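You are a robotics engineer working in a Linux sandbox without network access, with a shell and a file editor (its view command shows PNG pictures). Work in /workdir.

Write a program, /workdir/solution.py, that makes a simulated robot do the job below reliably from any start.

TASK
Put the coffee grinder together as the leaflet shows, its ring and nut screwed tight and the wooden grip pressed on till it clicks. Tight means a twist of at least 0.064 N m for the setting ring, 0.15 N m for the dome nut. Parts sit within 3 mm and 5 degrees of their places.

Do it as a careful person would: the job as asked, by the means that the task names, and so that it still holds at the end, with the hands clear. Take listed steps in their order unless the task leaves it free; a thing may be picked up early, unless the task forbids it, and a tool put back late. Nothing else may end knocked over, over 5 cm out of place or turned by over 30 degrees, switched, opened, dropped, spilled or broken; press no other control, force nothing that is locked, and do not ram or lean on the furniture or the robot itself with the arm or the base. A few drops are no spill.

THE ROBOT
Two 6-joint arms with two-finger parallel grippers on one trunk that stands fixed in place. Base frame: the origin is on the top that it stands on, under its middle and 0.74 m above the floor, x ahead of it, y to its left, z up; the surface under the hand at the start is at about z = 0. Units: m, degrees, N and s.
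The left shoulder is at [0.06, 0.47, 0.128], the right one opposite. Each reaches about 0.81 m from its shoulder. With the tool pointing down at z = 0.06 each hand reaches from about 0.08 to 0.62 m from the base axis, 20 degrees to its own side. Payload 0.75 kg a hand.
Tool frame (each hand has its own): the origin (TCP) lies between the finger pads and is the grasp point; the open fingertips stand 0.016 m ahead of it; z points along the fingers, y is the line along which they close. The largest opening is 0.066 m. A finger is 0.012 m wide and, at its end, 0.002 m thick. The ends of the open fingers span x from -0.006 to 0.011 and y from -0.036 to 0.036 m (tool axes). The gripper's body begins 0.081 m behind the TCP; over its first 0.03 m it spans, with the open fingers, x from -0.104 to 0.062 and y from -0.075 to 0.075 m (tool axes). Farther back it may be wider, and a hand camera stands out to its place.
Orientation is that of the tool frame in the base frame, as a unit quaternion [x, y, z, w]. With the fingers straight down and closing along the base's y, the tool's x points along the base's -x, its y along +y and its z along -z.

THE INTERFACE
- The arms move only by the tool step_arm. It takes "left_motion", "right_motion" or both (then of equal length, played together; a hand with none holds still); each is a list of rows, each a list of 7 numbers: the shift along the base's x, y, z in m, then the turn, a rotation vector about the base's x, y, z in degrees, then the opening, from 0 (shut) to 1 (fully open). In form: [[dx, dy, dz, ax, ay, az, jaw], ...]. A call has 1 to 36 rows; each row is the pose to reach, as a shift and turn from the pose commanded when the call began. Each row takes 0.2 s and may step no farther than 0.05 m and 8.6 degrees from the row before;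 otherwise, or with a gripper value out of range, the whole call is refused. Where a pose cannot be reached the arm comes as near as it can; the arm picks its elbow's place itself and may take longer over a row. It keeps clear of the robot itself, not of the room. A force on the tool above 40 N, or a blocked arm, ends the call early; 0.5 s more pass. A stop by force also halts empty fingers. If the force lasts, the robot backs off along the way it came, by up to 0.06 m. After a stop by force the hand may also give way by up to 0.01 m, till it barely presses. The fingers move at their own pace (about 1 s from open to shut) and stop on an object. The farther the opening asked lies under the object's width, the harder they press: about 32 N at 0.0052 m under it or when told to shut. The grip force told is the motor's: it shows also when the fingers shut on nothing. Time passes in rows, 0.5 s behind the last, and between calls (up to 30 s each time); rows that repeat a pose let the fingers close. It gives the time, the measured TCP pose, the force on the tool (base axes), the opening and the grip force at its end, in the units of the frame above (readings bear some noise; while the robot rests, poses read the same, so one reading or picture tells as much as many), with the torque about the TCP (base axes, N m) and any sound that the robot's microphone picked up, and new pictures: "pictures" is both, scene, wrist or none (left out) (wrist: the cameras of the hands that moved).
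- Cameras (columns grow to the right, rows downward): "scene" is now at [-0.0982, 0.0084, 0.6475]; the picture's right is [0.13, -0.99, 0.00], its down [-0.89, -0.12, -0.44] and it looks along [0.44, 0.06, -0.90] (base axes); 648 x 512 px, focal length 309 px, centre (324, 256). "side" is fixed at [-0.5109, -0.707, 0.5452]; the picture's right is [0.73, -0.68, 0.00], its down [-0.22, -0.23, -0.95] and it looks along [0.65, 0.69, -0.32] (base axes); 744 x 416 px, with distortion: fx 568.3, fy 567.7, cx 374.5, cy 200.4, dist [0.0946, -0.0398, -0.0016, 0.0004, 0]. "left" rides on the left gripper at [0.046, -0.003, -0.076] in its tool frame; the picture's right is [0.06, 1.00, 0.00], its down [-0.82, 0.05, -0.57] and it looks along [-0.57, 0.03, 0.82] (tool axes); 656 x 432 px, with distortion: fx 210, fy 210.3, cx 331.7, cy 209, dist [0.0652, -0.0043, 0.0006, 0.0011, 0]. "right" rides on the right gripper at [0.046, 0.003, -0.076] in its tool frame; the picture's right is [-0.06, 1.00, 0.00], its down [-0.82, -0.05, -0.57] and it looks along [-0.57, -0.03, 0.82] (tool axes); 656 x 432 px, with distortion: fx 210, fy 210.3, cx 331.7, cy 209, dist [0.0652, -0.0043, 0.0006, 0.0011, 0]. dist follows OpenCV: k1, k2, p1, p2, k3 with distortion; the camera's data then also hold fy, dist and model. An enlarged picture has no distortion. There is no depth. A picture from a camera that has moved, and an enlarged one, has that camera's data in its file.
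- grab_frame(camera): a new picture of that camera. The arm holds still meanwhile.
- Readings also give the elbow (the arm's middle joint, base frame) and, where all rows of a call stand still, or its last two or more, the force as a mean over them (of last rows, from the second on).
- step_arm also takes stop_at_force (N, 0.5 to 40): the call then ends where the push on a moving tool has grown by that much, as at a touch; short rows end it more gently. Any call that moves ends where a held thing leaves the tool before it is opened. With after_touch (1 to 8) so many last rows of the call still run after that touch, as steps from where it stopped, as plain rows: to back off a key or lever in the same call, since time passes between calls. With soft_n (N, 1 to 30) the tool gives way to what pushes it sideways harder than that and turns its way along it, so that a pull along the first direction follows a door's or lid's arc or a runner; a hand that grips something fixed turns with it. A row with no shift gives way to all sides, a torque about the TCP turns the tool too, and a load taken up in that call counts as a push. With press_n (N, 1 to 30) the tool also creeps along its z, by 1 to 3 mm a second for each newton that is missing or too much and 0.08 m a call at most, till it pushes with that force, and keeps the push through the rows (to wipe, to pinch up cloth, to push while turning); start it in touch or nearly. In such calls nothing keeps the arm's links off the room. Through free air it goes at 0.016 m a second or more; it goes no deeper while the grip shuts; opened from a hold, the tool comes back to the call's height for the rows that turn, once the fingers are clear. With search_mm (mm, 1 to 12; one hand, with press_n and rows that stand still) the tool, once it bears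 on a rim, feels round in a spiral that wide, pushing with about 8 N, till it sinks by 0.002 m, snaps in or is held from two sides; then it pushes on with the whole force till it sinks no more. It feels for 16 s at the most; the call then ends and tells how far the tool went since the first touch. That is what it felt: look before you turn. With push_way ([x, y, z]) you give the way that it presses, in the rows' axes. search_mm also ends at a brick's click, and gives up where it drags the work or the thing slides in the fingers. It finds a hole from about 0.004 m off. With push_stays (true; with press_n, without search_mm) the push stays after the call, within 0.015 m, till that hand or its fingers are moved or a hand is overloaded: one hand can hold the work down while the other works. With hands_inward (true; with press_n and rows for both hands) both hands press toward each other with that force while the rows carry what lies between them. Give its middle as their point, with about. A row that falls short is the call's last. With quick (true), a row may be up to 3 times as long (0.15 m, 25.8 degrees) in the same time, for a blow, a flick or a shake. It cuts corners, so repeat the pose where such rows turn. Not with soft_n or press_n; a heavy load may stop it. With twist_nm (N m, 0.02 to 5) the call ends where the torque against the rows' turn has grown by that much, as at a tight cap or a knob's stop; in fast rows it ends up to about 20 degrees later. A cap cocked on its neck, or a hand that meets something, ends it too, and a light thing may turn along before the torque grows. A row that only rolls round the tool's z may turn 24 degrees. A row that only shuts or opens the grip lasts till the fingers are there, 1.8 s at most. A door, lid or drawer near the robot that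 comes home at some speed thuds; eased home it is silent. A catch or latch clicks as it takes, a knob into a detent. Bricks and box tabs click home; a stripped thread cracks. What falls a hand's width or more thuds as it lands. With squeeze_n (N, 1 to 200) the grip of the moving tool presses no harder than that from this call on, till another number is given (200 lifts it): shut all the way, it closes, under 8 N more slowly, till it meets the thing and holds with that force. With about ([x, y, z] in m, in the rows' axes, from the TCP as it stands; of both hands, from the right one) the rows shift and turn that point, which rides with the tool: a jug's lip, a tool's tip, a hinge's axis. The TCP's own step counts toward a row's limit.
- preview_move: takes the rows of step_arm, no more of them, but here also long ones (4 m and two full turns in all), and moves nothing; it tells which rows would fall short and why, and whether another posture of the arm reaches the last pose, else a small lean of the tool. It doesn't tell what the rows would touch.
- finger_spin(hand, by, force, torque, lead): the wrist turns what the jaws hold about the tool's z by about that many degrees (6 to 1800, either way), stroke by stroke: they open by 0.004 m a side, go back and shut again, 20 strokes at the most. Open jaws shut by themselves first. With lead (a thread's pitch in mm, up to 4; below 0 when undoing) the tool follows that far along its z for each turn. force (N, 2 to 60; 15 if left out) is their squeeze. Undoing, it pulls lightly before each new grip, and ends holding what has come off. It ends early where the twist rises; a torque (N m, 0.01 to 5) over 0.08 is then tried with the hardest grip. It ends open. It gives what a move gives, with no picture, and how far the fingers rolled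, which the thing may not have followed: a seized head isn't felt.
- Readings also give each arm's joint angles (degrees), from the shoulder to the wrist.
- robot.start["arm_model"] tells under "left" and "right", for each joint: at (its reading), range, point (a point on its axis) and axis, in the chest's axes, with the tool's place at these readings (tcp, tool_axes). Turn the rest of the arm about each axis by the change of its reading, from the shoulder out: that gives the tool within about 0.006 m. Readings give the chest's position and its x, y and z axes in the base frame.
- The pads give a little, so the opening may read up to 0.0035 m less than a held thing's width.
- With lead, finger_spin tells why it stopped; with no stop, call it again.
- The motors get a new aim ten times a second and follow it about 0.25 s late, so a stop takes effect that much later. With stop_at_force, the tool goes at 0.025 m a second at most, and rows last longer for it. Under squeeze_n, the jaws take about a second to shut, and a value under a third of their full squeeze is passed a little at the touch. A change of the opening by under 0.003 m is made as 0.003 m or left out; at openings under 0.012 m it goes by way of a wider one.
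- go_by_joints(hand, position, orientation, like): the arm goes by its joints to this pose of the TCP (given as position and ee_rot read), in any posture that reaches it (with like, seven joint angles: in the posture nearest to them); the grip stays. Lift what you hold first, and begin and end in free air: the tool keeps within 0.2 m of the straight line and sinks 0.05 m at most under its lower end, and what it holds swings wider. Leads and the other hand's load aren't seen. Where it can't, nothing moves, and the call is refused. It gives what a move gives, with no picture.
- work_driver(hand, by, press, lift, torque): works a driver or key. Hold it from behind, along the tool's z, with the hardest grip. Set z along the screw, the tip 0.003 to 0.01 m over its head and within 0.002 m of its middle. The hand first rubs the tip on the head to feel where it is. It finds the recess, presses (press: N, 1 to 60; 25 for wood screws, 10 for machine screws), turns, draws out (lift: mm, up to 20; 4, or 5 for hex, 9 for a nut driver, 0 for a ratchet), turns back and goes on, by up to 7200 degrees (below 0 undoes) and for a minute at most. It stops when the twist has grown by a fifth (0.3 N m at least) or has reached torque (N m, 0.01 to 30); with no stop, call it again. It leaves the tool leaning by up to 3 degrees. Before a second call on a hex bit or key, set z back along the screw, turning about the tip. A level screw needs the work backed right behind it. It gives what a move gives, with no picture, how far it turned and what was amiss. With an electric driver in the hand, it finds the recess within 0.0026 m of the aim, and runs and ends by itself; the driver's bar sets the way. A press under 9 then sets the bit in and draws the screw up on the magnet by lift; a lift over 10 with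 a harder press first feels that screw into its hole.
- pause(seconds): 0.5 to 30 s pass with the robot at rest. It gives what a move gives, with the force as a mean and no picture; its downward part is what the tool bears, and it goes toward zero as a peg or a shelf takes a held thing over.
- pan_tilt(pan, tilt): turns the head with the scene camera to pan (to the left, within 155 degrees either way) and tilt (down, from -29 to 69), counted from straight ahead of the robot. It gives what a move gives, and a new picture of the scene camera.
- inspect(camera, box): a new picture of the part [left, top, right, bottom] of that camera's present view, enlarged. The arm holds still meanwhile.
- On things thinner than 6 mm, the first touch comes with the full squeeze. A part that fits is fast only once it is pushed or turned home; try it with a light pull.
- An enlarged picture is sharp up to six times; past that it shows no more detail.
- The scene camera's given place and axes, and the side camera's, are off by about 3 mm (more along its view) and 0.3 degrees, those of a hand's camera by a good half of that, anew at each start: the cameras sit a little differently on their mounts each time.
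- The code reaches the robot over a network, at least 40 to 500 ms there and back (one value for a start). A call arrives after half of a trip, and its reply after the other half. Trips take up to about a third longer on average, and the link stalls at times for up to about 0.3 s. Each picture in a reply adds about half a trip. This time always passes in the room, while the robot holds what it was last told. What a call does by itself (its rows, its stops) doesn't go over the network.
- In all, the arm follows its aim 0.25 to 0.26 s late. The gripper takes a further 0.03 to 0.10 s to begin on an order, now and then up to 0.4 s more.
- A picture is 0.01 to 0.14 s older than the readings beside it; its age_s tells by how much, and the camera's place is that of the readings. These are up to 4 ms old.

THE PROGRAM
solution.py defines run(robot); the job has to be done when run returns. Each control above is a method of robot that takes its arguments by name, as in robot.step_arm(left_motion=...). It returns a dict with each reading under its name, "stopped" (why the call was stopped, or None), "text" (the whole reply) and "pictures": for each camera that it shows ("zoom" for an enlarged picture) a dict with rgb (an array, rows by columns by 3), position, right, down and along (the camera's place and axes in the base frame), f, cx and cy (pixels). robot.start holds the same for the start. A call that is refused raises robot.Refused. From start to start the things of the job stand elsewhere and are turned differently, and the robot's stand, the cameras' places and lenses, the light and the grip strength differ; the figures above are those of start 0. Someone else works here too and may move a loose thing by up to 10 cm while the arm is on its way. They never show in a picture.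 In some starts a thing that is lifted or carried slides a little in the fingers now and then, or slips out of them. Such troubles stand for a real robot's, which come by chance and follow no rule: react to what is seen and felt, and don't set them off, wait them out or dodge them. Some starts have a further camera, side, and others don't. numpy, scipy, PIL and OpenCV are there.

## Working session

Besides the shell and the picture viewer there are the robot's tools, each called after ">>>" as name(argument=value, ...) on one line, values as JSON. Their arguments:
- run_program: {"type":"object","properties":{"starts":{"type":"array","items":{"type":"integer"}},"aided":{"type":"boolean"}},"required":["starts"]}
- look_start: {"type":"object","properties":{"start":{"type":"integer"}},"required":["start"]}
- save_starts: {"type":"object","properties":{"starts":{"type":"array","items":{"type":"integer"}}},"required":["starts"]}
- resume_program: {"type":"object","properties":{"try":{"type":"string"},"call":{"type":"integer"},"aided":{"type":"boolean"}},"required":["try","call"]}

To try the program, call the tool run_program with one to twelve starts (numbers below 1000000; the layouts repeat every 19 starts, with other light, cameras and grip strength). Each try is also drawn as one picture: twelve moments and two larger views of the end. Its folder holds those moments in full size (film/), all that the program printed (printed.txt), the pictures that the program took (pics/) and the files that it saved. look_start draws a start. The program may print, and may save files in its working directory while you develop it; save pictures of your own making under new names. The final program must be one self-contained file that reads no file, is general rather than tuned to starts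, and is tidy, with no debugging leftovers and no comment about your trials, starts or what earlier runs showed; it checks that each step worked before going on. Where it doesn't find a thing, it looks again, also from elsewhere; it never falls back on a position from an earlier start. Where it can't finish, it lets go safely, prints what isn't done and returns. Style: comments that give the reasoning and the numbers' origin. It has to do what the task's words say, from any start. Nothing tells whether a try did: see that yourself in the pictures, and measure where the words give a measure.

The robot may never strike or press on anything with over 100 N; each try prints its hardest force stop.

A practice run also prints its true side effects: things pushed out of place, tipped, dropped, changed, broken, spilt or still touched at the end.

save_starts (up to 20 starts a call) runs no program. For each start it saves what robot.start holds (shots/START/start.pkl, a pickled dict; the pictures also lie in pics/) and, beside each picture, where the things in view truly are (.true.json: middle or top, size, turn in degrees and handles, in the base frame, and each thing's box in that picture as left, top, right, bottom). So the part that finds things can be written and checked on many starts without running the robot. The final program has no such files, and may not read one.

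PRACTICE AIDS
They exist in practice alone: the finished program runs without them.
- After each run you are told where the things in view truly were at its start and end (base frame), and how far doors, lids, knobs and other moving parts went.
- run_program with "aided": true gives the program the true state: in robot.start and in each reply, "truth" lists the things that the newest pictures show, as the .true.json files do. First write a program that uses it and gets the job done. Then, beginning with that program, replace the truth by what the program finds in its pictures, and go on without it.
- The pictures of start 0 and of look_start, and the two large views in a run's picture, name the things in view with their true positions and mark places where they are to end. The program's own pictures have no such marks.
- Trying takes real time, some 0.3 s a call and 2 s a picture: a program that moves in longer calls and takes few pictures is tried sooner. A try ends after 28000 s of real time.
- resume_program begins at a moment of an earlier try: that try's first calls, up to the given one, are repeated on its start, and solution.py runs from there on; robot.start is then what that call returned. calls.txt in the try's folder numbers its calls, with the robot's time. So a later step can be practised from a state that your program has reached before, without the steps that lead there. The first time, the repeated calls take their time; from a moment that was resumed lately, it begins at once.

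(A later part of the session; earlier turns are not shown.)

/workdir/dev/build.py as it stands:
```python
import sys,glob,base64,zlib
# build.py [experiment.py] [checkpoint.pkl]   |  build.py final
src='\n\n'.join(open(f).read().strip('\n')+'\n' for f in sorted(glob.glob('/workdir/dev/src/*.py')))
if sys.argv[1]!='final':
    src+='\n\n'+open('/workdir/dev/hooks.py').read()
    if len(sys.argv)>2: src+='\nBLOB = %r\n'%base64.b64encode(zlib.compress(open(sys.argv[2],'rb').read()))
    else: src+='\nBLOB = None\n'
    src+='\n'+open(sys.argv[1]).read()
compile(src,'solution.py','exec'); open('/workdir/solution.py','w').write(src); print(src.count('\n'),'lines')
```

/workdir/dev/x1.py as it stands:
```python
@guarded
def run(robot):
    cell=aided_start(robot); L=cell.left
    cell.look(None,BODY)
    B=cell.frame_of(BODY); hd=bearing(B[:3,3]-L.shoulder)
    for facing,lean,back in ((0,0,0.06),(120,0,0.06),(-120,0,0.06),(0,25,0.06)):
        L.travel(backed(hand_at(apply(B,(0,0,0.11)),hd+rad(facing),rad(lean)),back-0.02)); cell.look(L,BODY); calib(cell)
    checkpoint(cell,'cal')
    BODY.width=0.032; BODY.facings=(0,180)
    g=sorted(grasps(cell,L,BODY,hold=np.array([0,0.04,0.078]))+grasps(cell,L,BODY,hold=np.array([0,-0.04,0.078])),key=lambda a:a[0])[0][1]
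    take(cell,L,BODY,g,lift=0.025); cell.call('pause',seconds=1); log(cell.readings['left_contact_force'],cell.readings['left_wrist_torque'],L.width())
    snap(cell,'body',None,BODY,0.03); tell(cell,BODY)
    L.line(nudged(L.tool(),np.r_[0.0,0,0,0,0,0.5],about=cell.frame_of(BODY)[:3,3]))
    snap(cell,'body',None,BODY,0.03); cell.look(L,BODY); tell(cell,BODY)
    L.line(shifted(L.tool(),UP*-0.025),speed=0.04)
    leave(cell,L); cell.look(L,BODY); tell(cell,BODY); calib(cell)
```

View /workdir/pics/a.png

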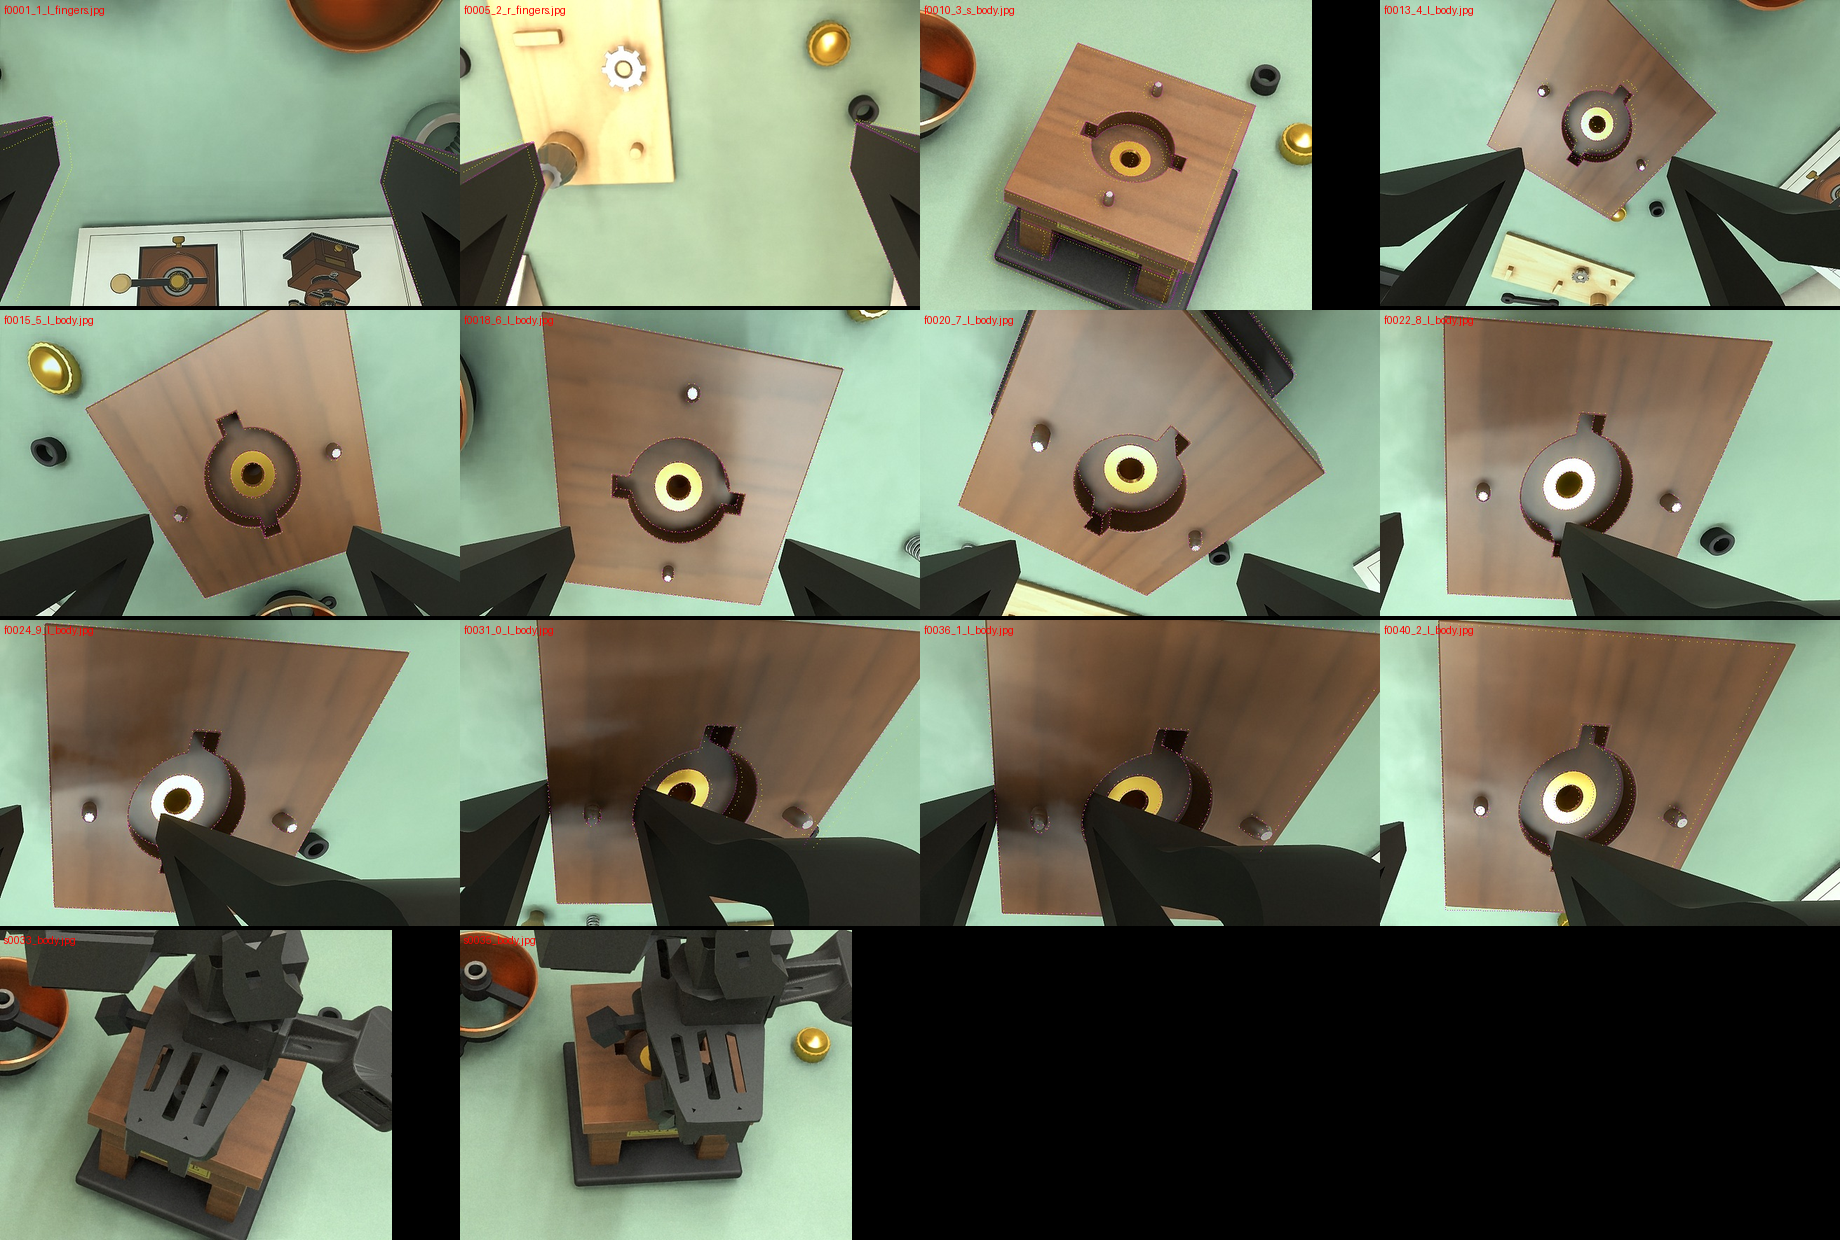

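```bash
cd /workdir/dev; wc -l src/*.py hooks.py build.py x1.py; cat src/10_geo.py src/20_vis.py
```

```text
   98 src/10_geo.py
  275 src/20_vis.py
  126 src/30_parts.py
   71 src/40_belief.py
  266 src/50_arm.py
  208 src/60_cell.py
   64 src/70_hands.py
   91 hooks.py
    9 build.py
   16 x1.py
 1224 total
import copy
import functools
import itertools

import numpy as np
import cv2
from scipy.spatial.transform import Rotation

rad, deg, norm = np.radians, np.degrees, np.linalg.norm
MM = 0.001
UP = np.array([0.0, 0.0, 1.0])


# ---------------------------------------------------------------------------------------------
# Poses, as 4 x 4 matrices
# ---------------------------------------------------------------------------------------------

def rot(vector):
    return cv2.Rodrigues(np.asarray(vector, float))[0]


def rotvec(matrix):
    sine = np.array([matrix[2, 1] - matrix[1, 2], matrix[0, 2] - matrix[2, 0], matrix[1, 0] - matrix[0, 1]]) / 2
    if np.trace(matrix[:3, :3]) > 2.999:  # the filter asks for very many tiny turns
        return sine
    return Rotation.from_matrix(matrix[:3, :3]).as_rotvec()


def pose(position=(0, 0, 0), axes=None):
    out = np.eye(4)
    out[:3, 3] = position
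    if axes is not None:
        out[:3, :3] = axes
    return out


def rx(angle):
    c, s = np.cos(angle), np.sin(angle)
    return np.array([[1, 0, 0], [0, c, -s], [0, s, c]])


def ry(angle):
    c, s = np.cos(angle), np.sin(angle)
    return np.array([[c, 0, s], [0, 1, 0], [-s, 0, c]])


def rz(angle):
    c, s = np.cos(angle), np.sin(angle)
    return np.array([[c, -s, 0], [s, c, 0], [0, 0, 1]])


def inv(frame):
    return pose(-frame[:3, :3].T @ frame[:3, 3], frame[:3, :3].T)


def apply(frame, points):
    return np.asarray(points, float) @ frame[:3, :3].T + frame[:3, 3]


def shifted(frame, shift):
    return pose(frame[:3, 3] + shift, frame[:3, :3])


def nudged(frame, step, about=None):
    """The frame after a shift step[:3] and a turn step[3:] about a point (its origin if none is given)."""
    about = frame[:3, 3] if about is None else about
    turn = rot(step[3:])
    return pose(turn @ (frame[:3, 3] - about) + about + step[:3], turn @ frame[:3, :3])


def gap(start, end):
    """The step that takes one frame to another, in the form that nudged() takes."""
    return np.r_[end[:3, 3] - start[:3, 3], rotvec(end[:3, :3] @ start[:3, :3].T)]


def wrap(angle, period=2 * np.pi):
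    return (angle + period / 2) % period - period / 2


def unit(vector):
    return np.asarray(vector, float) / (norm(vector, axis=-1, keepdims=True) + 1e-12)


def bearing(vector):
    return np.arctan2(vector[1], vector[0])


def yaw_of(frame):
    return bearing(frame[:3, 0])


def lean_of(frame):
    return np.arccos(np.clip(frame[2, 2], -1, 1))


def turn_between(a, b):
    """The shortest rotation that takes the direction a to the direction b."""
    return rot(unit(np.cross(a, b)) * np.arctan2(norm(np.cross(a, b)), np.dot(a, b)))
# ---------------------------------------------------------------------------------------------
# Shapes. Each solid is a stack of closed contours (mm) with equally many corners.
# ---------------------------------------------------------------------------------------------

def circle(radius, z, n=40):
    # The corners stand a little proud, so that the polygon's mean radius is the true one.
    angle = np.arange(n) * 2 * np.pi / n
    radius = radius * (1 + (np.pi / n) ** 2 / 3)
    return np.column_stack([radius * np.cos(angle), radius * np.sin(angle), np.full(n, z)])


def lathe(profile, at=(0, 0, 0), n=40, axes=np.eye(3)):
    """A turned solid; the profile of (radius, z) runs outward, up and back in."""
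    return np.array([circle(r, z, n) for r, z in profile]) @ axes.T + at


def level(outline, z):
    return np.column_stack([outline, np.full(len(outline), z)])


def slab(x0, x1, y0, y1, z0, z1, bevel=0.0):
    def outline(inset):
        return np.array([(x0 + inset, y0 + inset), (x1 - inset, y0 + inset), (x1 - inset, y1 - inset), (x0 + inset, y1 - inset)])
    middle = np.tile([(x0 + x1) / 2, (y0 + y1) / 2], (4, 1))
    sides = [(0, z0), (0, z1 - bevel), (bevel, z1)] if bevel else [(0, z0), (0, z1)]
    return np.array([level(middle, z0)] + [level(outline(i), z) for i, z in sides] + [level(middle, z1)])


def onto_square(outline, half):
    """For each corner of an outline the point of a square on the same ray from the middle."""
    return outline * half / np.abs(outline).max(axis=1, keepdims=True)


class Shape:
    """A mesh that knows which of its edges show in a picture."""

    def __init__(self, *solids):
        corners, quads, edges, sides, self.solid_of = [], [], [], [], []
        v0 = f0 = 0
        for k, solid in enumerate(solids):
            m, n = solid.shape[:2]
            v = v0 + np.arange(m * n).reshape(m, n)
            f = f0 + np.arange((m - 1) * n).reshape(m - 1, n)
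            w = np.roll(v, -1, axis=1)
            corners.append(solid.reshape(-1, 3) * MM)
            quads.append(np.stack([v[:-1], w[:-1], w[1:], v[1:]], -1).reshape(-1, 4))
            around = np.r_[f[-1:], f, f[:1]] if np.allclose(solid[0], solid[-1]) else np.r_[f[:1], f, f[-1:]]
            edges += [np.stack([v[:-1], v[1:]], -1).reshape(-1, 2), np.stack([v[:-1], w[:-1]], -1).reshape(-1, 2)]
            sides += [np.stack([f, np.roll(f, 1, axis=1)], -1).reshape(-1, 2), np.stack([around[:-2], around[1:-1]], -1).reshape(-1, 2)]
            v0, f0 = v0 + m * n, f0 + (m - 1) * n
        self.corners, quads = np.concatenate(corners), np.concatenate(quads)
        edges, sides = np.concatenate(edges), np.concatenate(sides)
        q = self.corners[quads]
        across = np.cross(q[:, 2] - q[:, 0], q[:, 3] - q[:, 1])
        self.normals = unit(across * 1e6)
        self.offsets = np.sum(self.normals * q.mean(axis=1), axis=1)
        keep = (norm(np.diff(self.corners[edges], axis=1)[:, 0], axis=1) > 1e-6) & (norm(across, axis=1)[sides] > 1e-12).all(axis=1)
        bend = np.sum(self.normals[sides[:, 0]] * self.normals[sides[:, 1]], axis=1)
        keep &= bend < 0.9999
        self.edges, self.sides, self.sharp = edges[keep], sides[keep], bend[keep] < np.cos(rad(38))
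        triangles = np.r_[quads[:, [0, 1, 2]], quads[:, [0, 2, 3]]]
        t = self.corners[triangles]
        self.triangles = triangles[norm(np.cross(t[:, 1] - t[:, 0], t[:, 2] - t[:, 0]), axis=1) > 1e-12]
        low, high = self.corners.min(axis=0), self.corners.max(axis=0)
        self.middle, self.size = (low + high) / 2, high - low
        self.reach = norm(self.corners - self.middle, axis=1).max()

    def outline(self, eye, spacing):
        """Points on the creases and silhouettes that face the eye, and the edges' directions."""
        front = (self.normals @ eye > self.offsets)[self.sides]
        rim = front[:, 0] != front[:, 1]
        use = np.flatnonzero(rim | (front[:, 0] & self.sharp))
        a, b = self.corners[self.edges[use, 0]], self.corners[self.edges[use, 1]]
        length = norm(b - a, axis=1) * norm(np.cross(unit(b - a), unit(a - eye)), axis=1)
        end = np.cumsum(length)
        at = np.arange(spacing / 2, end[-1], spacing)
        k = np.searchsorted(end, at)
        share = 1 - (end[k] - at) / length[k]
        self.picked = use[k], share
        outward = unit(self.normals[self.sides[use[k]]].sum(axis=1))
        return a[k] + share[:, None] * (b - a)[k], unit(b - a)[k], outward, rim[use[k]]

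    def hides(self, eye, points):
        """Which points lie behind the shape, seen from the eye (all in the shape's frame)."""
        hidden = np.zeros(len(points), bool)
        rays, to_middle = points - eye, self.middle - eye
        near = np.flatnonzero(norm(np.cross(unit(rays), to_middle), axis=1) < self.reach)
        if not len(near):
            return hidden
        a, b, c = (self.corners - eye)[self.triangles].transpose(1, 0, 2)
        planes = np.array([np.cross(a, b), np.cross(b, c), np.cross(c, a)])
        volume = np.sum(planes[0] * c, axis=1)
        planes = (planes[:, volume < 0] / volume[volume < 0, None]).astype(np.float32)
        for chunk in np.array_split(near, 1 + len(near) // 200):
            # The ray as a mix of the corners' rays: no weight below zero means that it passes
            # through the triangle, and a sum above one that it ends behind it.
            u, v, w = rays[chunk].astype(np.float32) @ planes.transpose(0, 2, 1)
            hidden[chunk] = ((np.minimum(np.minimum(u, v), w) >= 0) & (u + v + w > 1.0005)).any(axis=1)
        return hidden


class Picture:
    """A picture without distortion, its lens, and the camera's pose as the robot gives it."""

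    def __init__(self, data):
        self.rgb = np.ascontiguousarray(data['rgb'])
        self.f = np.array([data['f'], data.get('fy', data['f'])], float)
        self.centre = np.array([data['cx'], data['cy']], float) - PIXEL_ORIGIN
        if 'dist' in data:
            lens = np.array([[self.f[0], 0, self.centre[0]], [0, self.f[1], self.centre[1]], [0, 0, 1]])
            self.rgb = cv2.undistort(self.rgb, lens, np.array(data['dist'], float))
        axes = np.column_stack([data['right'], data['down'], data['along']])
        self.pose = pose(data['position'], Rotation.from_matrix(axes).as_matrix())
        self.size = np.array(self.rgb.shape[1::-1])
        self._slopes, self._shrunk, self._maps = {}, {}, None

    def pixels(self, points):
        """Where points given in the camera's frame show."""
        return points[..., :2] / np.maximum(points[..., 2:], 1e-4) * self.f + self.centre

    def inside(self, pixels, margin=0):
        return ((pixels >= margin) & (pixels <= self.size - 1 - margin)).all(axis=-1)

    def slopes(self, blur):
        """The colours' change per pixel along x and y. The root lifts dark edges to match bright ones."""
        if blur not in self._slopes:
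            tone = cv2.GaussianBlur(np.sqrt(self.rgb.astype(np.float32) + 12), (0, 0), blur)
            self._slopes[blur] = [cv2.Scharr(tone, cv2.CV_32F, *axis) * (blur / 32) for axis in ((1, 0), (0, 1))]
        return self._slopes[blur]

    def edge_strength(self, pixels, normals, blur):
        """How sharply the colour changes across given lines at given pixels, less any change along them."""
        grid = pixels.astype(np.float32)
        gx, gy = (cv2.remap(g, grid[..., 0], grid[..., 1], cv2.INTER_LINEAR) for g in self.slopes(blur))
        nx, ny = normals[:, None, :1].astype(np.float32), normals[:, None, 1:].astype(np.float32)
        return np.maximum(norm(gx * nx + gy * ny, axis=-1) - 1.5 * norm(gy * nx - gx * ny, axis=-1), 0)

    def shrunk(self, by):
        if by not in self._shrunk:
            small = self._shrunk[by] = copy.copy(self)
            small.size, small.f, small.centre = self.size // by, self.f / by, (self.centre + 0.5) / by - 0.5
            small.rgb = cv2.resize(self.rgb[:small.size[1] * by, :small.size[0] * by], tuple(small.size), interpolation=cv2.INTER_AREA)
            small._slopes, small._shrunk, small._maps = {}, {}, None
        return self._shrunk[by]

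    def edge_maps(self):
        """For eight directions, where an edge runs that way, spread by a pixel. The mean of the
        surroundings is taken off, so that print and wood grain don't fit everything."""
        if self._maps is None:
            gx, gy = self.slopes(0.8)
            xx, xy, yy = (np.sum(a * b, axis=2) for a, b in ((gx, gx), (gx, gy), (gy, gy)))
            self._maps = []
            for angle in np.arange(8) * np.pi / 8:
                c, s = np.cos(angle), np.sin(angle)
                across = np.maximum(c * c * xx + 2 * c * s * xy + s * s * yy, 0)
                strength = np.maximum(np.sqrt(across) - 1.3 * np.sqrt(np.maximum(xx + yy - across, 0)), 0)
                clear = strength / (strength + 2 * EDGE_FLOOR)
                clear = cv2.GaussianBlur(cv2.dilate(clear, np.ones((3, 3))), (0, 0), 0.6) + clear
                self._maps.append((clear - 0.7 * cv2.blur(clear, (15, 15))).astype(np.float32))
            self._maps = np.array(self._maps)
        return self._maps


PIXEL_ORIGIN = 0.5


class Outline:
    """The points of a shape's edges that a camera can see. All poses are in the camera's frame."""

    def __init__(self, picture, shape, frame, others=(), step=4.0, most=500):
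        self.picture = picture
        eye = inv(frame)[:3, 3]
        spacing = step * norm(shape.middle - eye) / picture.f[0]
        points, along, outward, rim = shape.outline(eye, spacing)
        self.picked = shape.picked
        seen = apply(frame, points)
        keep = np.flatnonzero(picture.inside(picture.pixels(seen), 3) & (seen[:, 2] > 0.01))
        keep = keep[::1 + len(keep) // (2 * most)]
        lifted = points + 0.12 * MM * outward
        keep = keep[~shape.hides(eye, lifted[keep])]
        self.whole = len(keep)
        for other, other_frame in others:
            back = inv(other_frame)
            keep = keep[~other.hides(back[:3, 3], apply(back @ frame, lifted[keep]))]
        self.keep = keep
        self.points, self.along, self.rim = points[keep], along[keep], rim[keep]

    def project(self, frame):
        """The points in the camera's frame, their pixels and the edges' normals in the picture."""
        seen = apply(frame, self.points)
        pixels = self.picture.pixels(seen)
        tangent = unit(self.picture.pixels(seen + 1e-4 * self.along @ frame[:3, :3].T) - pixels)
        return seen, pixels, tangent[:, ::-1] * [-1, 1]

    def match(self, frame, radius, blur):
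        """For each point the likeliest edge across it: how far off it lies, its weight, and how
        that distance changes as the point moves."""
        seen, pixels, normals = self.project(frame)
        offsets = np.linspace(-radius, radius, 2 * int(np.ceil(radius / max(0.5, blur / 2))) + 1)
        strength = self.picture.edge_strength(pixels[:, None] + offsets[:, None] * normals[:, None], normals, blur)
        before, here, after = strength[:, :-2], strength[:, 1:-1], strength[:, 2:]
        clear = here ** 2 / (here ** 2 + EDGE_FLOOR ** 2)
        merit = ((here > before) & (here >= after)) * clear * here ** 0.3 * np.exp(-2.5 * (offsets[1:-1] / radius) ** 2)
        rows, best = np.arange(len(pixels)), merit.argmax(axis=1)
        b, h, a = before[rows, best], here[rows, best], after[rows, best]
        distance = offsets[best + 1] + (offsets[1] - offsets[0]) * np.clip((a - b) / (2 * (2 * h - a - b) + 1e-9), -0.5, 0.5)
        weight = clear[rows, best] * (merit[rows, best] > 0)
        flat = normals * self.picture.f / seen[:, 2:]
        gain = np.column_stack([flat, -np.sum(flat * seen[:, :2], axis=1) / seen[:, 2]])
        return seen, distance, weight, gain


EDGE_FLOOR = 0.12
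SHAPE_ERROR = 0.2 * MM


def spread(shift, turn, axes=np.eye(3)):
    """A pose's covariance from its standard deviations (mm, degrees) along the given axes."""
    both = np.kron(np.eye(2), axes[:3, :3])
    return both @ np.diag(np.r_[np.ones(3) * shift * MM, np.ones(3) * rad(turn)] ** 2) @ both.T


def search(picture, shape, frames, radius, others=(), count=3):
    """Slides the outlines of the shape at the given poses over the picture, by up to the radius (m).
    Gives the best places as (score, pose)."""
    found = []
    for frame in frames:
        middle = apply(frame, shape.middle)
        scale = picture.f[0] / middle[2]
        small = picture.shrunk(int(max(1, min(scale * shape.reach / 22, scale * 1.5 * MM))))
        outline = Outline(small, shape, frame, others, step=1.5, most=120)
        if len(outline.points) < 12:
            continue
        _, pixels, normals = outline.project(frame)
        r = int(radius * small.f[0] / middle[2]) + 1
        maps = np.pad(small.edge_maps(), ((0, 0), (r, r), (r, r)))
        bins = np.round(np.arctan2(normals[:, 1], normals[:, 0]) / (np.pi / 8)).astype(int) % 8
        score = np.zeros((2 * r + 1, 2 * r + 1), np.float32)
        for k, (u, v) in zip(bins, np.round(pixels).astype(int)):
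            score += maps[k, v:v + 2 * r + 1, u:u + 2 * r + 1]
        rows, columns = np.nonzero(score == cv2.dilate(score, np.ones((5, 5))))
        for k in np.argsort(-score[rows, columns])[:count]:
            ray = middle / middle[2] + np.r_[(columns[k] - r, rows[k] - r) / small.f, 0]
            found.append((score[rows[k], columns[k]] / len(bins), shifted(frame, unit(ray) * norm(middle) - middle)))
    return sorted(found, key=lambda item: -item[0])[:count]


def refine(pictures, shape, frame, expected, doubt, others=(), slack=2 * MM):
    """Draws the shape's outline onto the edges in pictures taken from one place, from as far as the
    slack (m), while the expected pose pulls on it as its covariance says.
    Gives the pose, the share of the outline that lies on an edge, and what the pictures add to the
    inverse covariance."""
    prior = np.linalg.inv(doubt)
    scales = [p.f[0] / apply(frame, shape.middle)[2] for p in pictures]
    while True:
        last = slack * max(scales) <= 2.5
        outlines = [Outline(p, shape, frame, others) for p in pictures]
        outlines = [(o, max(slack * scale, 2.5)) for o, scale in zip(outlines, scales) if len(o.points) > 8]
        if not outlines:
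            return frame, 0.0, np.zeros((6, 6))
        for _ in range(3):
            told, pull, on_edge = np.zeros((6, 6)), np.zeros(6), []
            for outline, radius in outlines:
                seen, distance, weight, gain = outline.match(frame, radius, 0.8 if radius < 5 else 1.5 if radius < 12 else 3.0)
                slope = np.hstack([gain, np.cross(seen - frame[:3, 3], gain)])
                on_edge.append(weight * (np.abs(distance) < 1.5))
                # Neighbouring points err together, so a whole outline counts as some 40 readings.
                noise = (0.25 * radius) ** 2 + (SHAPE_ERROR * max(scales)) ** 2
                weight = weight / (1 + (distance / (0.3 * radius)) ** 2) / noise * min(1, 40 / len(weight))
                told += slope.T @ (weight[:, None] * slope)
                pull += slope.T @ (weight * distance)
            frame = nudged(frame, np.linalg.solve(told + prior, pull + prior @ gap(frame, expected)))
        if last:
            return frame, np.concatenate(on_edge).mean(), told
        slack /= 2
```

```bash
cd /workdir/dev; cat src/30_parts.py src/40_belief.py
```

```text
# ---------------------------------------------------------------------------------------------
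# The parts. Sizes (mm) are measured from pictures; each part's origin is the middle of its foot.
# ---------------------------------------------------------------------------------------------

def body_solids():
    notch = np.arcsin(5 / 24)
    angles = np.r_[np.linspace(notch, np.pi / 4, 5), np.linspace(np.pi / 4, 3 * np.pi / 4, 13)[1:-1],
                   np.linspace(3 * np.pi / 4, np.pi - notch, 5)]
    half = np.r_[[(31, -5), (31, 5)], 24 * np.column_stack([np.cos(angles), np.sin(angles)])]
    pocket = np.r_[half, -half]
    edge = onto_square(pocket, 56)
    top = np.array([level(onto_square(pocket, 40), 74), level(edge, 74), level(edge, 88), level(pocket, 88),
                    level(pocket, 74), level(pocket * 0, 74)])
    pin = [(0, 88), (3, 88), (3, 94.5), (1.7, 97.5), (0, 97.5)]
    return [slab(-59.8, 59.8, -59.8, 59.8, 0, 10), top, slab(-50, -27, -50, 50, 10, 48), slab(27, 50, -50, 50, 10, 48),
            slab(-28, 28, 35, 49.99, 9, 49), slab(-50, 50, -50, 50, 48, 73),
            lathe([(12, 74), (12, 74.2), (6.2, 74.2), (6.2, 74)], n=24), lathe(pin, (0, 40, 0), 12), lathe(pin, (0, -40, 0), 12)]


def drawer_solids():
    def wall(inset):
        return np.array([(-25 + inset, -28 + inset), (25 - inset, -28 + inset), (25 - inset, 56.5 - inset), (-25 + inset, 56.5 - inset)])
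    box = np.array([level(wall(0) * 0, 0), level(wall(0), 0), level(wall(0), 36), level(wall(3.2), 36),
                    level(wall(3.2), 5), level(wall(0) * 0, 5)])
    knob = lathe([(0, 34.7), (2.9, 34.7), (2.9, 42), (9, 45), (9, 54), (6, 56), (0, 56)], (0, 0, 22), 20, rx(np.pi / 2))
    return [box, slab(-29.8, 29.8, -34.7, -28, 0, 40), knob]


def burr_solids():
    return [lathe([(16.9, 0), (22, 0), (23, 1), (23, 23), (22, 24), (16.9, 24), (16.9, 0)]),
            slab(22, 29.4, -3.7, 3.7, 0.2, 8.3), slab(-29.4, -22, -3.7, 3.7, 0.2, 8.3)]


def shaft_solids():
    return [lathe([(0, 0), (4.5, 0), (4.5, 20), (14.85, 20), (14.85, 21.5), (8.5, 42), (4.95, 42), (4.95, 116), (3.95, 117), (0, 117)], n=24),
            slab(-3.4, 3.4, -3.4, 3.4, 117, 124), lathe([(0, 124), (2.95, 124), (2.95, 133), (1.95, 134), (0, 134)], n=20)]


def hopper_solids():
    eyelet = [(3.6, 0), (8, 0), (8, 2.6), (3.6, 2.6), (3.6, 0)]
    return [lathe([(24.1, 0), (28, 0), (28, 11), (37, 21.4), (46.9, 44), (46.9, 46), (45.1, 46), (35, 21.4), (24, 11), (24.1, 10), (24.1, 0)], n=48),
            lathe([(5.4, 32), (10.8, 32), (10.8, 52), (7.1, 52), (7.1, 60), (5.4, 60), (5.4, 32)], n=28),
            slab(9, 43.4, -4.8, 4.8, 38.6, 44.8), slab(-43.4, -9, -4.8, 4.8, 38.6, 44.8),
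            lathe(eyelet, (0, 40, 0), 20), lathe(eyelet, (0, -40, 0), 20), slab(-5, 5, 26, 35, 0, 2.6), slab(-5, 5, -35, -26, 0, 2.6)]


def tube(inner, outer, height):
    return lathe([(inner, 0), (outer, 0), (outer, height), (inner, height), (inner, 0)], n=32)


def crank_solids():
    hub = circle(12, 0, 32)[:, :2]
    hole = onto_square(hub, 3.9)
    return [np.array([level(hole, 0), level(hub, 0), level(hub, 8), level(hole, 8), level(hole, 0)]), slab(10, 76, -5.5, 5.5, 0.3, 7.8),
            lathe([(0, 0), (10.8, 0), (10.8, 7.9), (0, 7.9)], (85, 0, 0), 32),
            lathe([(0, 7.9), (3.4, 7.9), (3.4, 23.3), (2.4, 24.8), (0, 24.8)], (85, 0, 0), 16)]


def board_solids():
    return [slab(-54.8, 54.8, -109.7, 109.7, 0, 8), lathe([(0, 8), (14.7, 8), (14.7, 28), (0, 28)], (25, 80, 0), 24),
            lathe([(0, 8), (4.3, 8), (4.3, 20), (0, 20)], (-30, 80, 0), 16), slab(10, 40, -7, 1, 8, 16), slab(10, 40, -84, -76, 8, 16)]


def post(radius, z0, z1, x=0, y=0):
    """Obstacles are upright blocks with rounded corners: middle, half size and the corners' radius."""
    return np.array([x, y, (z0 + z1) / 2, radius, radius, (z1 - z0) / 2, radius]) * MM


def block(x0, x1, y0, y1, z0, z1):
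    return np.array([(x0 + x1) / 2, (y0 + y1) / 2, (z0 + z1) / 2, (x1 - x0) / 2, (y1 - y0) / 2, (z1 - z0) / 2, 0]) * MM


class Part:
    """A thing's look and bulk, and how it is held: the point that comes between the fingertips, its
    width there, and the ways that the hand may face (degrees from the part's x; any, if none are given)."""

    def __init__(self, name, solids, blocks, hold=(0, 0, 0), width=0, facings=None, repeats=0):
        self.name, self.shape, self.blocks = name, Shape(*solids), np.array(blocks)
        self.hold, self.width, self.facings = np.array(hold) * MM, width * MM, facings
        self.repeats = repeats  # how often it looks the same in one turn; 0 for a round part
        corners = np.unique(np.round(self.shape.corners / (4 * MM)), axis=0, return_index=True)[1]
        self.hull = self.shape.corners[corners[::1 + len(corners) // 120]]

    def __repr__(self):
        return self.name


BODY = Part('grinder body', body_solids(), [block(-60, 60, -60, 60, 0, 10), block(-56, 56, -56, 56, 0, 88), post(3, 88, 98, y=40), post(3, 88, 98, y=-40)],
            repeats=1)
DRAWER = Part('grounds drawer', drawer_solids(), [block(-25, 25, -28, 56.5, 0, 36), block(-30, 30, -35, -28, 0, 40), block(-9, 9, -56, -35, 13, 31)],
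              (0, -8, 18), 50, (90, -90), repeats=1)
BURR = Part('ring burr', burr_solids(), [post(23, 0, 24), block(-29.5, 29.5, -4, 4, 0, 8.5)], (0, 0, 17.5), 46, repeats=2)
SHAFT = Part('burr shaft', shaft_solids(), [post(5, 0, 134), post(15, 20, 42)], (0, 0, 100), 10, repeats=4)
SPRING = Part('spring', [tube(6.4, 7.8, 23.5)], [post(8, 0, 24)], (0, 0, 16), 16)
HOPPER = Part('copper hopper', hopper_solids(), [post(47, 0, 46), post(11, 32, 52), post(7, 52, 60)], (0, 0, 40), 21.6, (0, 180), repeats=2)
RING = Part('setting ring', [lathe([(7.5, 0), (15.5, 0), (15.5, 10.2), (12.9, 10.2), (12.9, 13), (5.95, 13), (5.95, 10.5), (7.5, 10), (7.5, 0)], n=32)],
            [post(15.5, 0, 13)], (0, 0, 3), 31)
WASHER = Part('star washer', [tube(5.96, 11.3, 4)] + [slab(11, 14.1, -1.66, 1.66, 0, 4) @ rz(k * np.pi / 4).T for k in range(8)],
              [post(14.2, 0, 4)], (0, 0, 0.5), 27, np.arange(8) * 45 + 22.5, repeats=8)
SPACER = Part('spacer', [lathe([(6.3, 0), (8.95, 0), (8.95, 12.1), (8.55, 12.5), (6.3, 12.5), (5.5, 11.7), (5.5, 0.8), (6.3, 0)], n=32)],
              [post(9, 0, 13)], (0, 0, 4), 18)
CRANK = Part('crank', crank_solids(), [post(12, 0, 8), block(0, 85, -5.5, 5.5, 0, 8), post(11, 0, 8, x=85), post(3.5, 8, 25, x=85)],
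             (28, 0, 2.5), 11, (0, 180), repeats=1)
NUT = Part('dome nut', [lathe([(0, 0), (12.8, 0), (12.8, 10), (11.3, 10.5), (9.8, 11), (9, 14), (6, 17.3), (0, 19)], n=32)],
           [post(13, 0, 19)], (0, 0, 3), 25.6)
GRIP = Part('wooden grip', [lathe([(0, 0), (9, 0), (8.7, 10), (15.1, 19.5), (15.1, 28), (11, 34), (6, 36), (0, 36)], n=32)],
            [post(9, 0, 12), post(15.5, 12, 36)], (0, 0, 20), 30.2)
BOARD = Part('parts board', board_solids(), [block(-55, 55, -110, 110, 0, 8), post(15, 8, 29, 25, 80), post(4.5, 8, 24, -30, 80), post(8, 8, 18, -30, 20),
                                             post(4.5, 8, 28, -30, 20), block(10, 40, -7, 1, 8, 16), block(10, 40, -84, -76, 8, 16)], repeats=1)
LEAFLET = Part('grinder leaflet', [slab(-210, 210, -96, 96, 0, 265)], [block(-210, 210, -96, 96, 0, 265)], repeats=1)
PARTS = [BODY, DRAWER, BURR, SHAFT, SPRING, HOPPER, RING, WASHER, SPACER, CRANK, NUT, GRIP]


def finger_section(z, opening):
    """A finger's cross section (mm, tool frame). It is a wedge, and its inner face falls back behind the tip."""
    back = 16 - z
    inner, outer = opening / MM / 2 + 0.1 * back, opening / MM / 2 + min(0.62 + 0.48 * back, 34)
    x0, x1 = -1.5 - 0.36 * back, 8.6 + 0.19 * back + 0.5 * max(back - 60, 0)
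    return np.array([(x0, inner, z), (x1, inner, z), (x1, outer, z), (x0, outer, z)])


@functools.cache
def fingers(opening, length=90):
    sections = [finger_section(16 - back, opening) for back in sorted({length, min(length, 60), 0}, reverse=True)]
    solid = np.array(sections + [np.tile(sections[-1].mean(axis=0), (4, 1))])
    return Shape(solid, (solid * [1, -1, 1])[:, ::-1])
# ---------------------------------------------------------------------------------------------
# What is known, and how well
# ---------------------------------------------------------------------------------------------

class Noting(dict):
    """Values that note which of them are read."""

    def __init__(self, values):
        super().__init__(values)
        self.read = set()

    def __getitem__(self, key):
        self.read.add(key)
        return super().__getitem__(key)


class Belief:
    """An extended Kalman filter over named poses and six-vectors. The parts, the cameras' mounts and
    the arms' errors are all in it, so each picture of a part also calibrates the arm that took it."""

    def __init__(self):
        self.values, self.slots, self.cov = {}, {}, np.zeros((0, 0))

    def put(self, key, value, cov):
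        if key not in self.slots:
            self.slots[key] = slice(len(self.cov), len(self.cov) + 6)
            self.cov = np.pad(self.cov, (0, 6))
        slot = self.slots[key]
        self.values[key] = value
        self.cov[slot, :] = self.cov[:, slot] = 0
        self.cov[slot, slot] = cov

    def loosen(self, key, cov):
        self.cov[self.slots[key], self.slots[key]] += cov

    @staticmethod
    def moved(value, step):
        return nudged(value, step) if value.ndim == 2 else value + step

    def linear(self, function):
        """The pose that the function makes of the values, and how it changes with them."""
        values = Noting(self.values)
        frame, slope = function(values), np.zeros((6, len(self.cov)))
        for key in values.read:
            steps = [function({**self.values, key: self.moved(self.values[key], step)}) for step in np.eye(6) * 1e-4]
            slope[:, self.slots[key]] = np.transpose([gap(frame, step) for step in steps]) / 1e-4
        return frame, slope

    def expect(self, function):
        frame, slope = self.linear(function)
        return frame, slope @ self.cov @ slope.T

    def derive(self, key, function):
        """Replaces a pose by a function of the values, as when a part changes hands."""
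        frame, slope = self.linear(function)
        slot, shared = self.slots[key], slope @ self.cov
        self.values[key] = frame
        self.cov[slot, :], self.cov[:, slot] = shared, shared.T
        self.cov[slot, slot] = shared @ slope.T

    def learn(self, function, seen, told, pull=np.zeros(6), slop=np.zeros((6, 6))):
        """Takes in that the function's pose is near the one seen, with the inverse covariance told.
        The pull is the likelihood's gradient there, and the slop what the function leaves out."""
        before, change = self.values, np.zeros(len(self.cov))
        for _ in range(3):
            frame, slope = self.linear(function)
            gain = self.cov @ slope.T @ np.linalg.inv(np.eye(6) + told @ (slope @ self.cov @ slope.T + slop))
            change = gain @ (told @ (gap(frame, seen) + slope @ change) + pull)
            self.values = {key: self.moved(value, change[self.slots[key]]) for key, value in before.items()}
        self.cov = self.cov - gain @ told @ slope @ self.cov
        self.cov = (self.cov + self.cov.T) / 2
```

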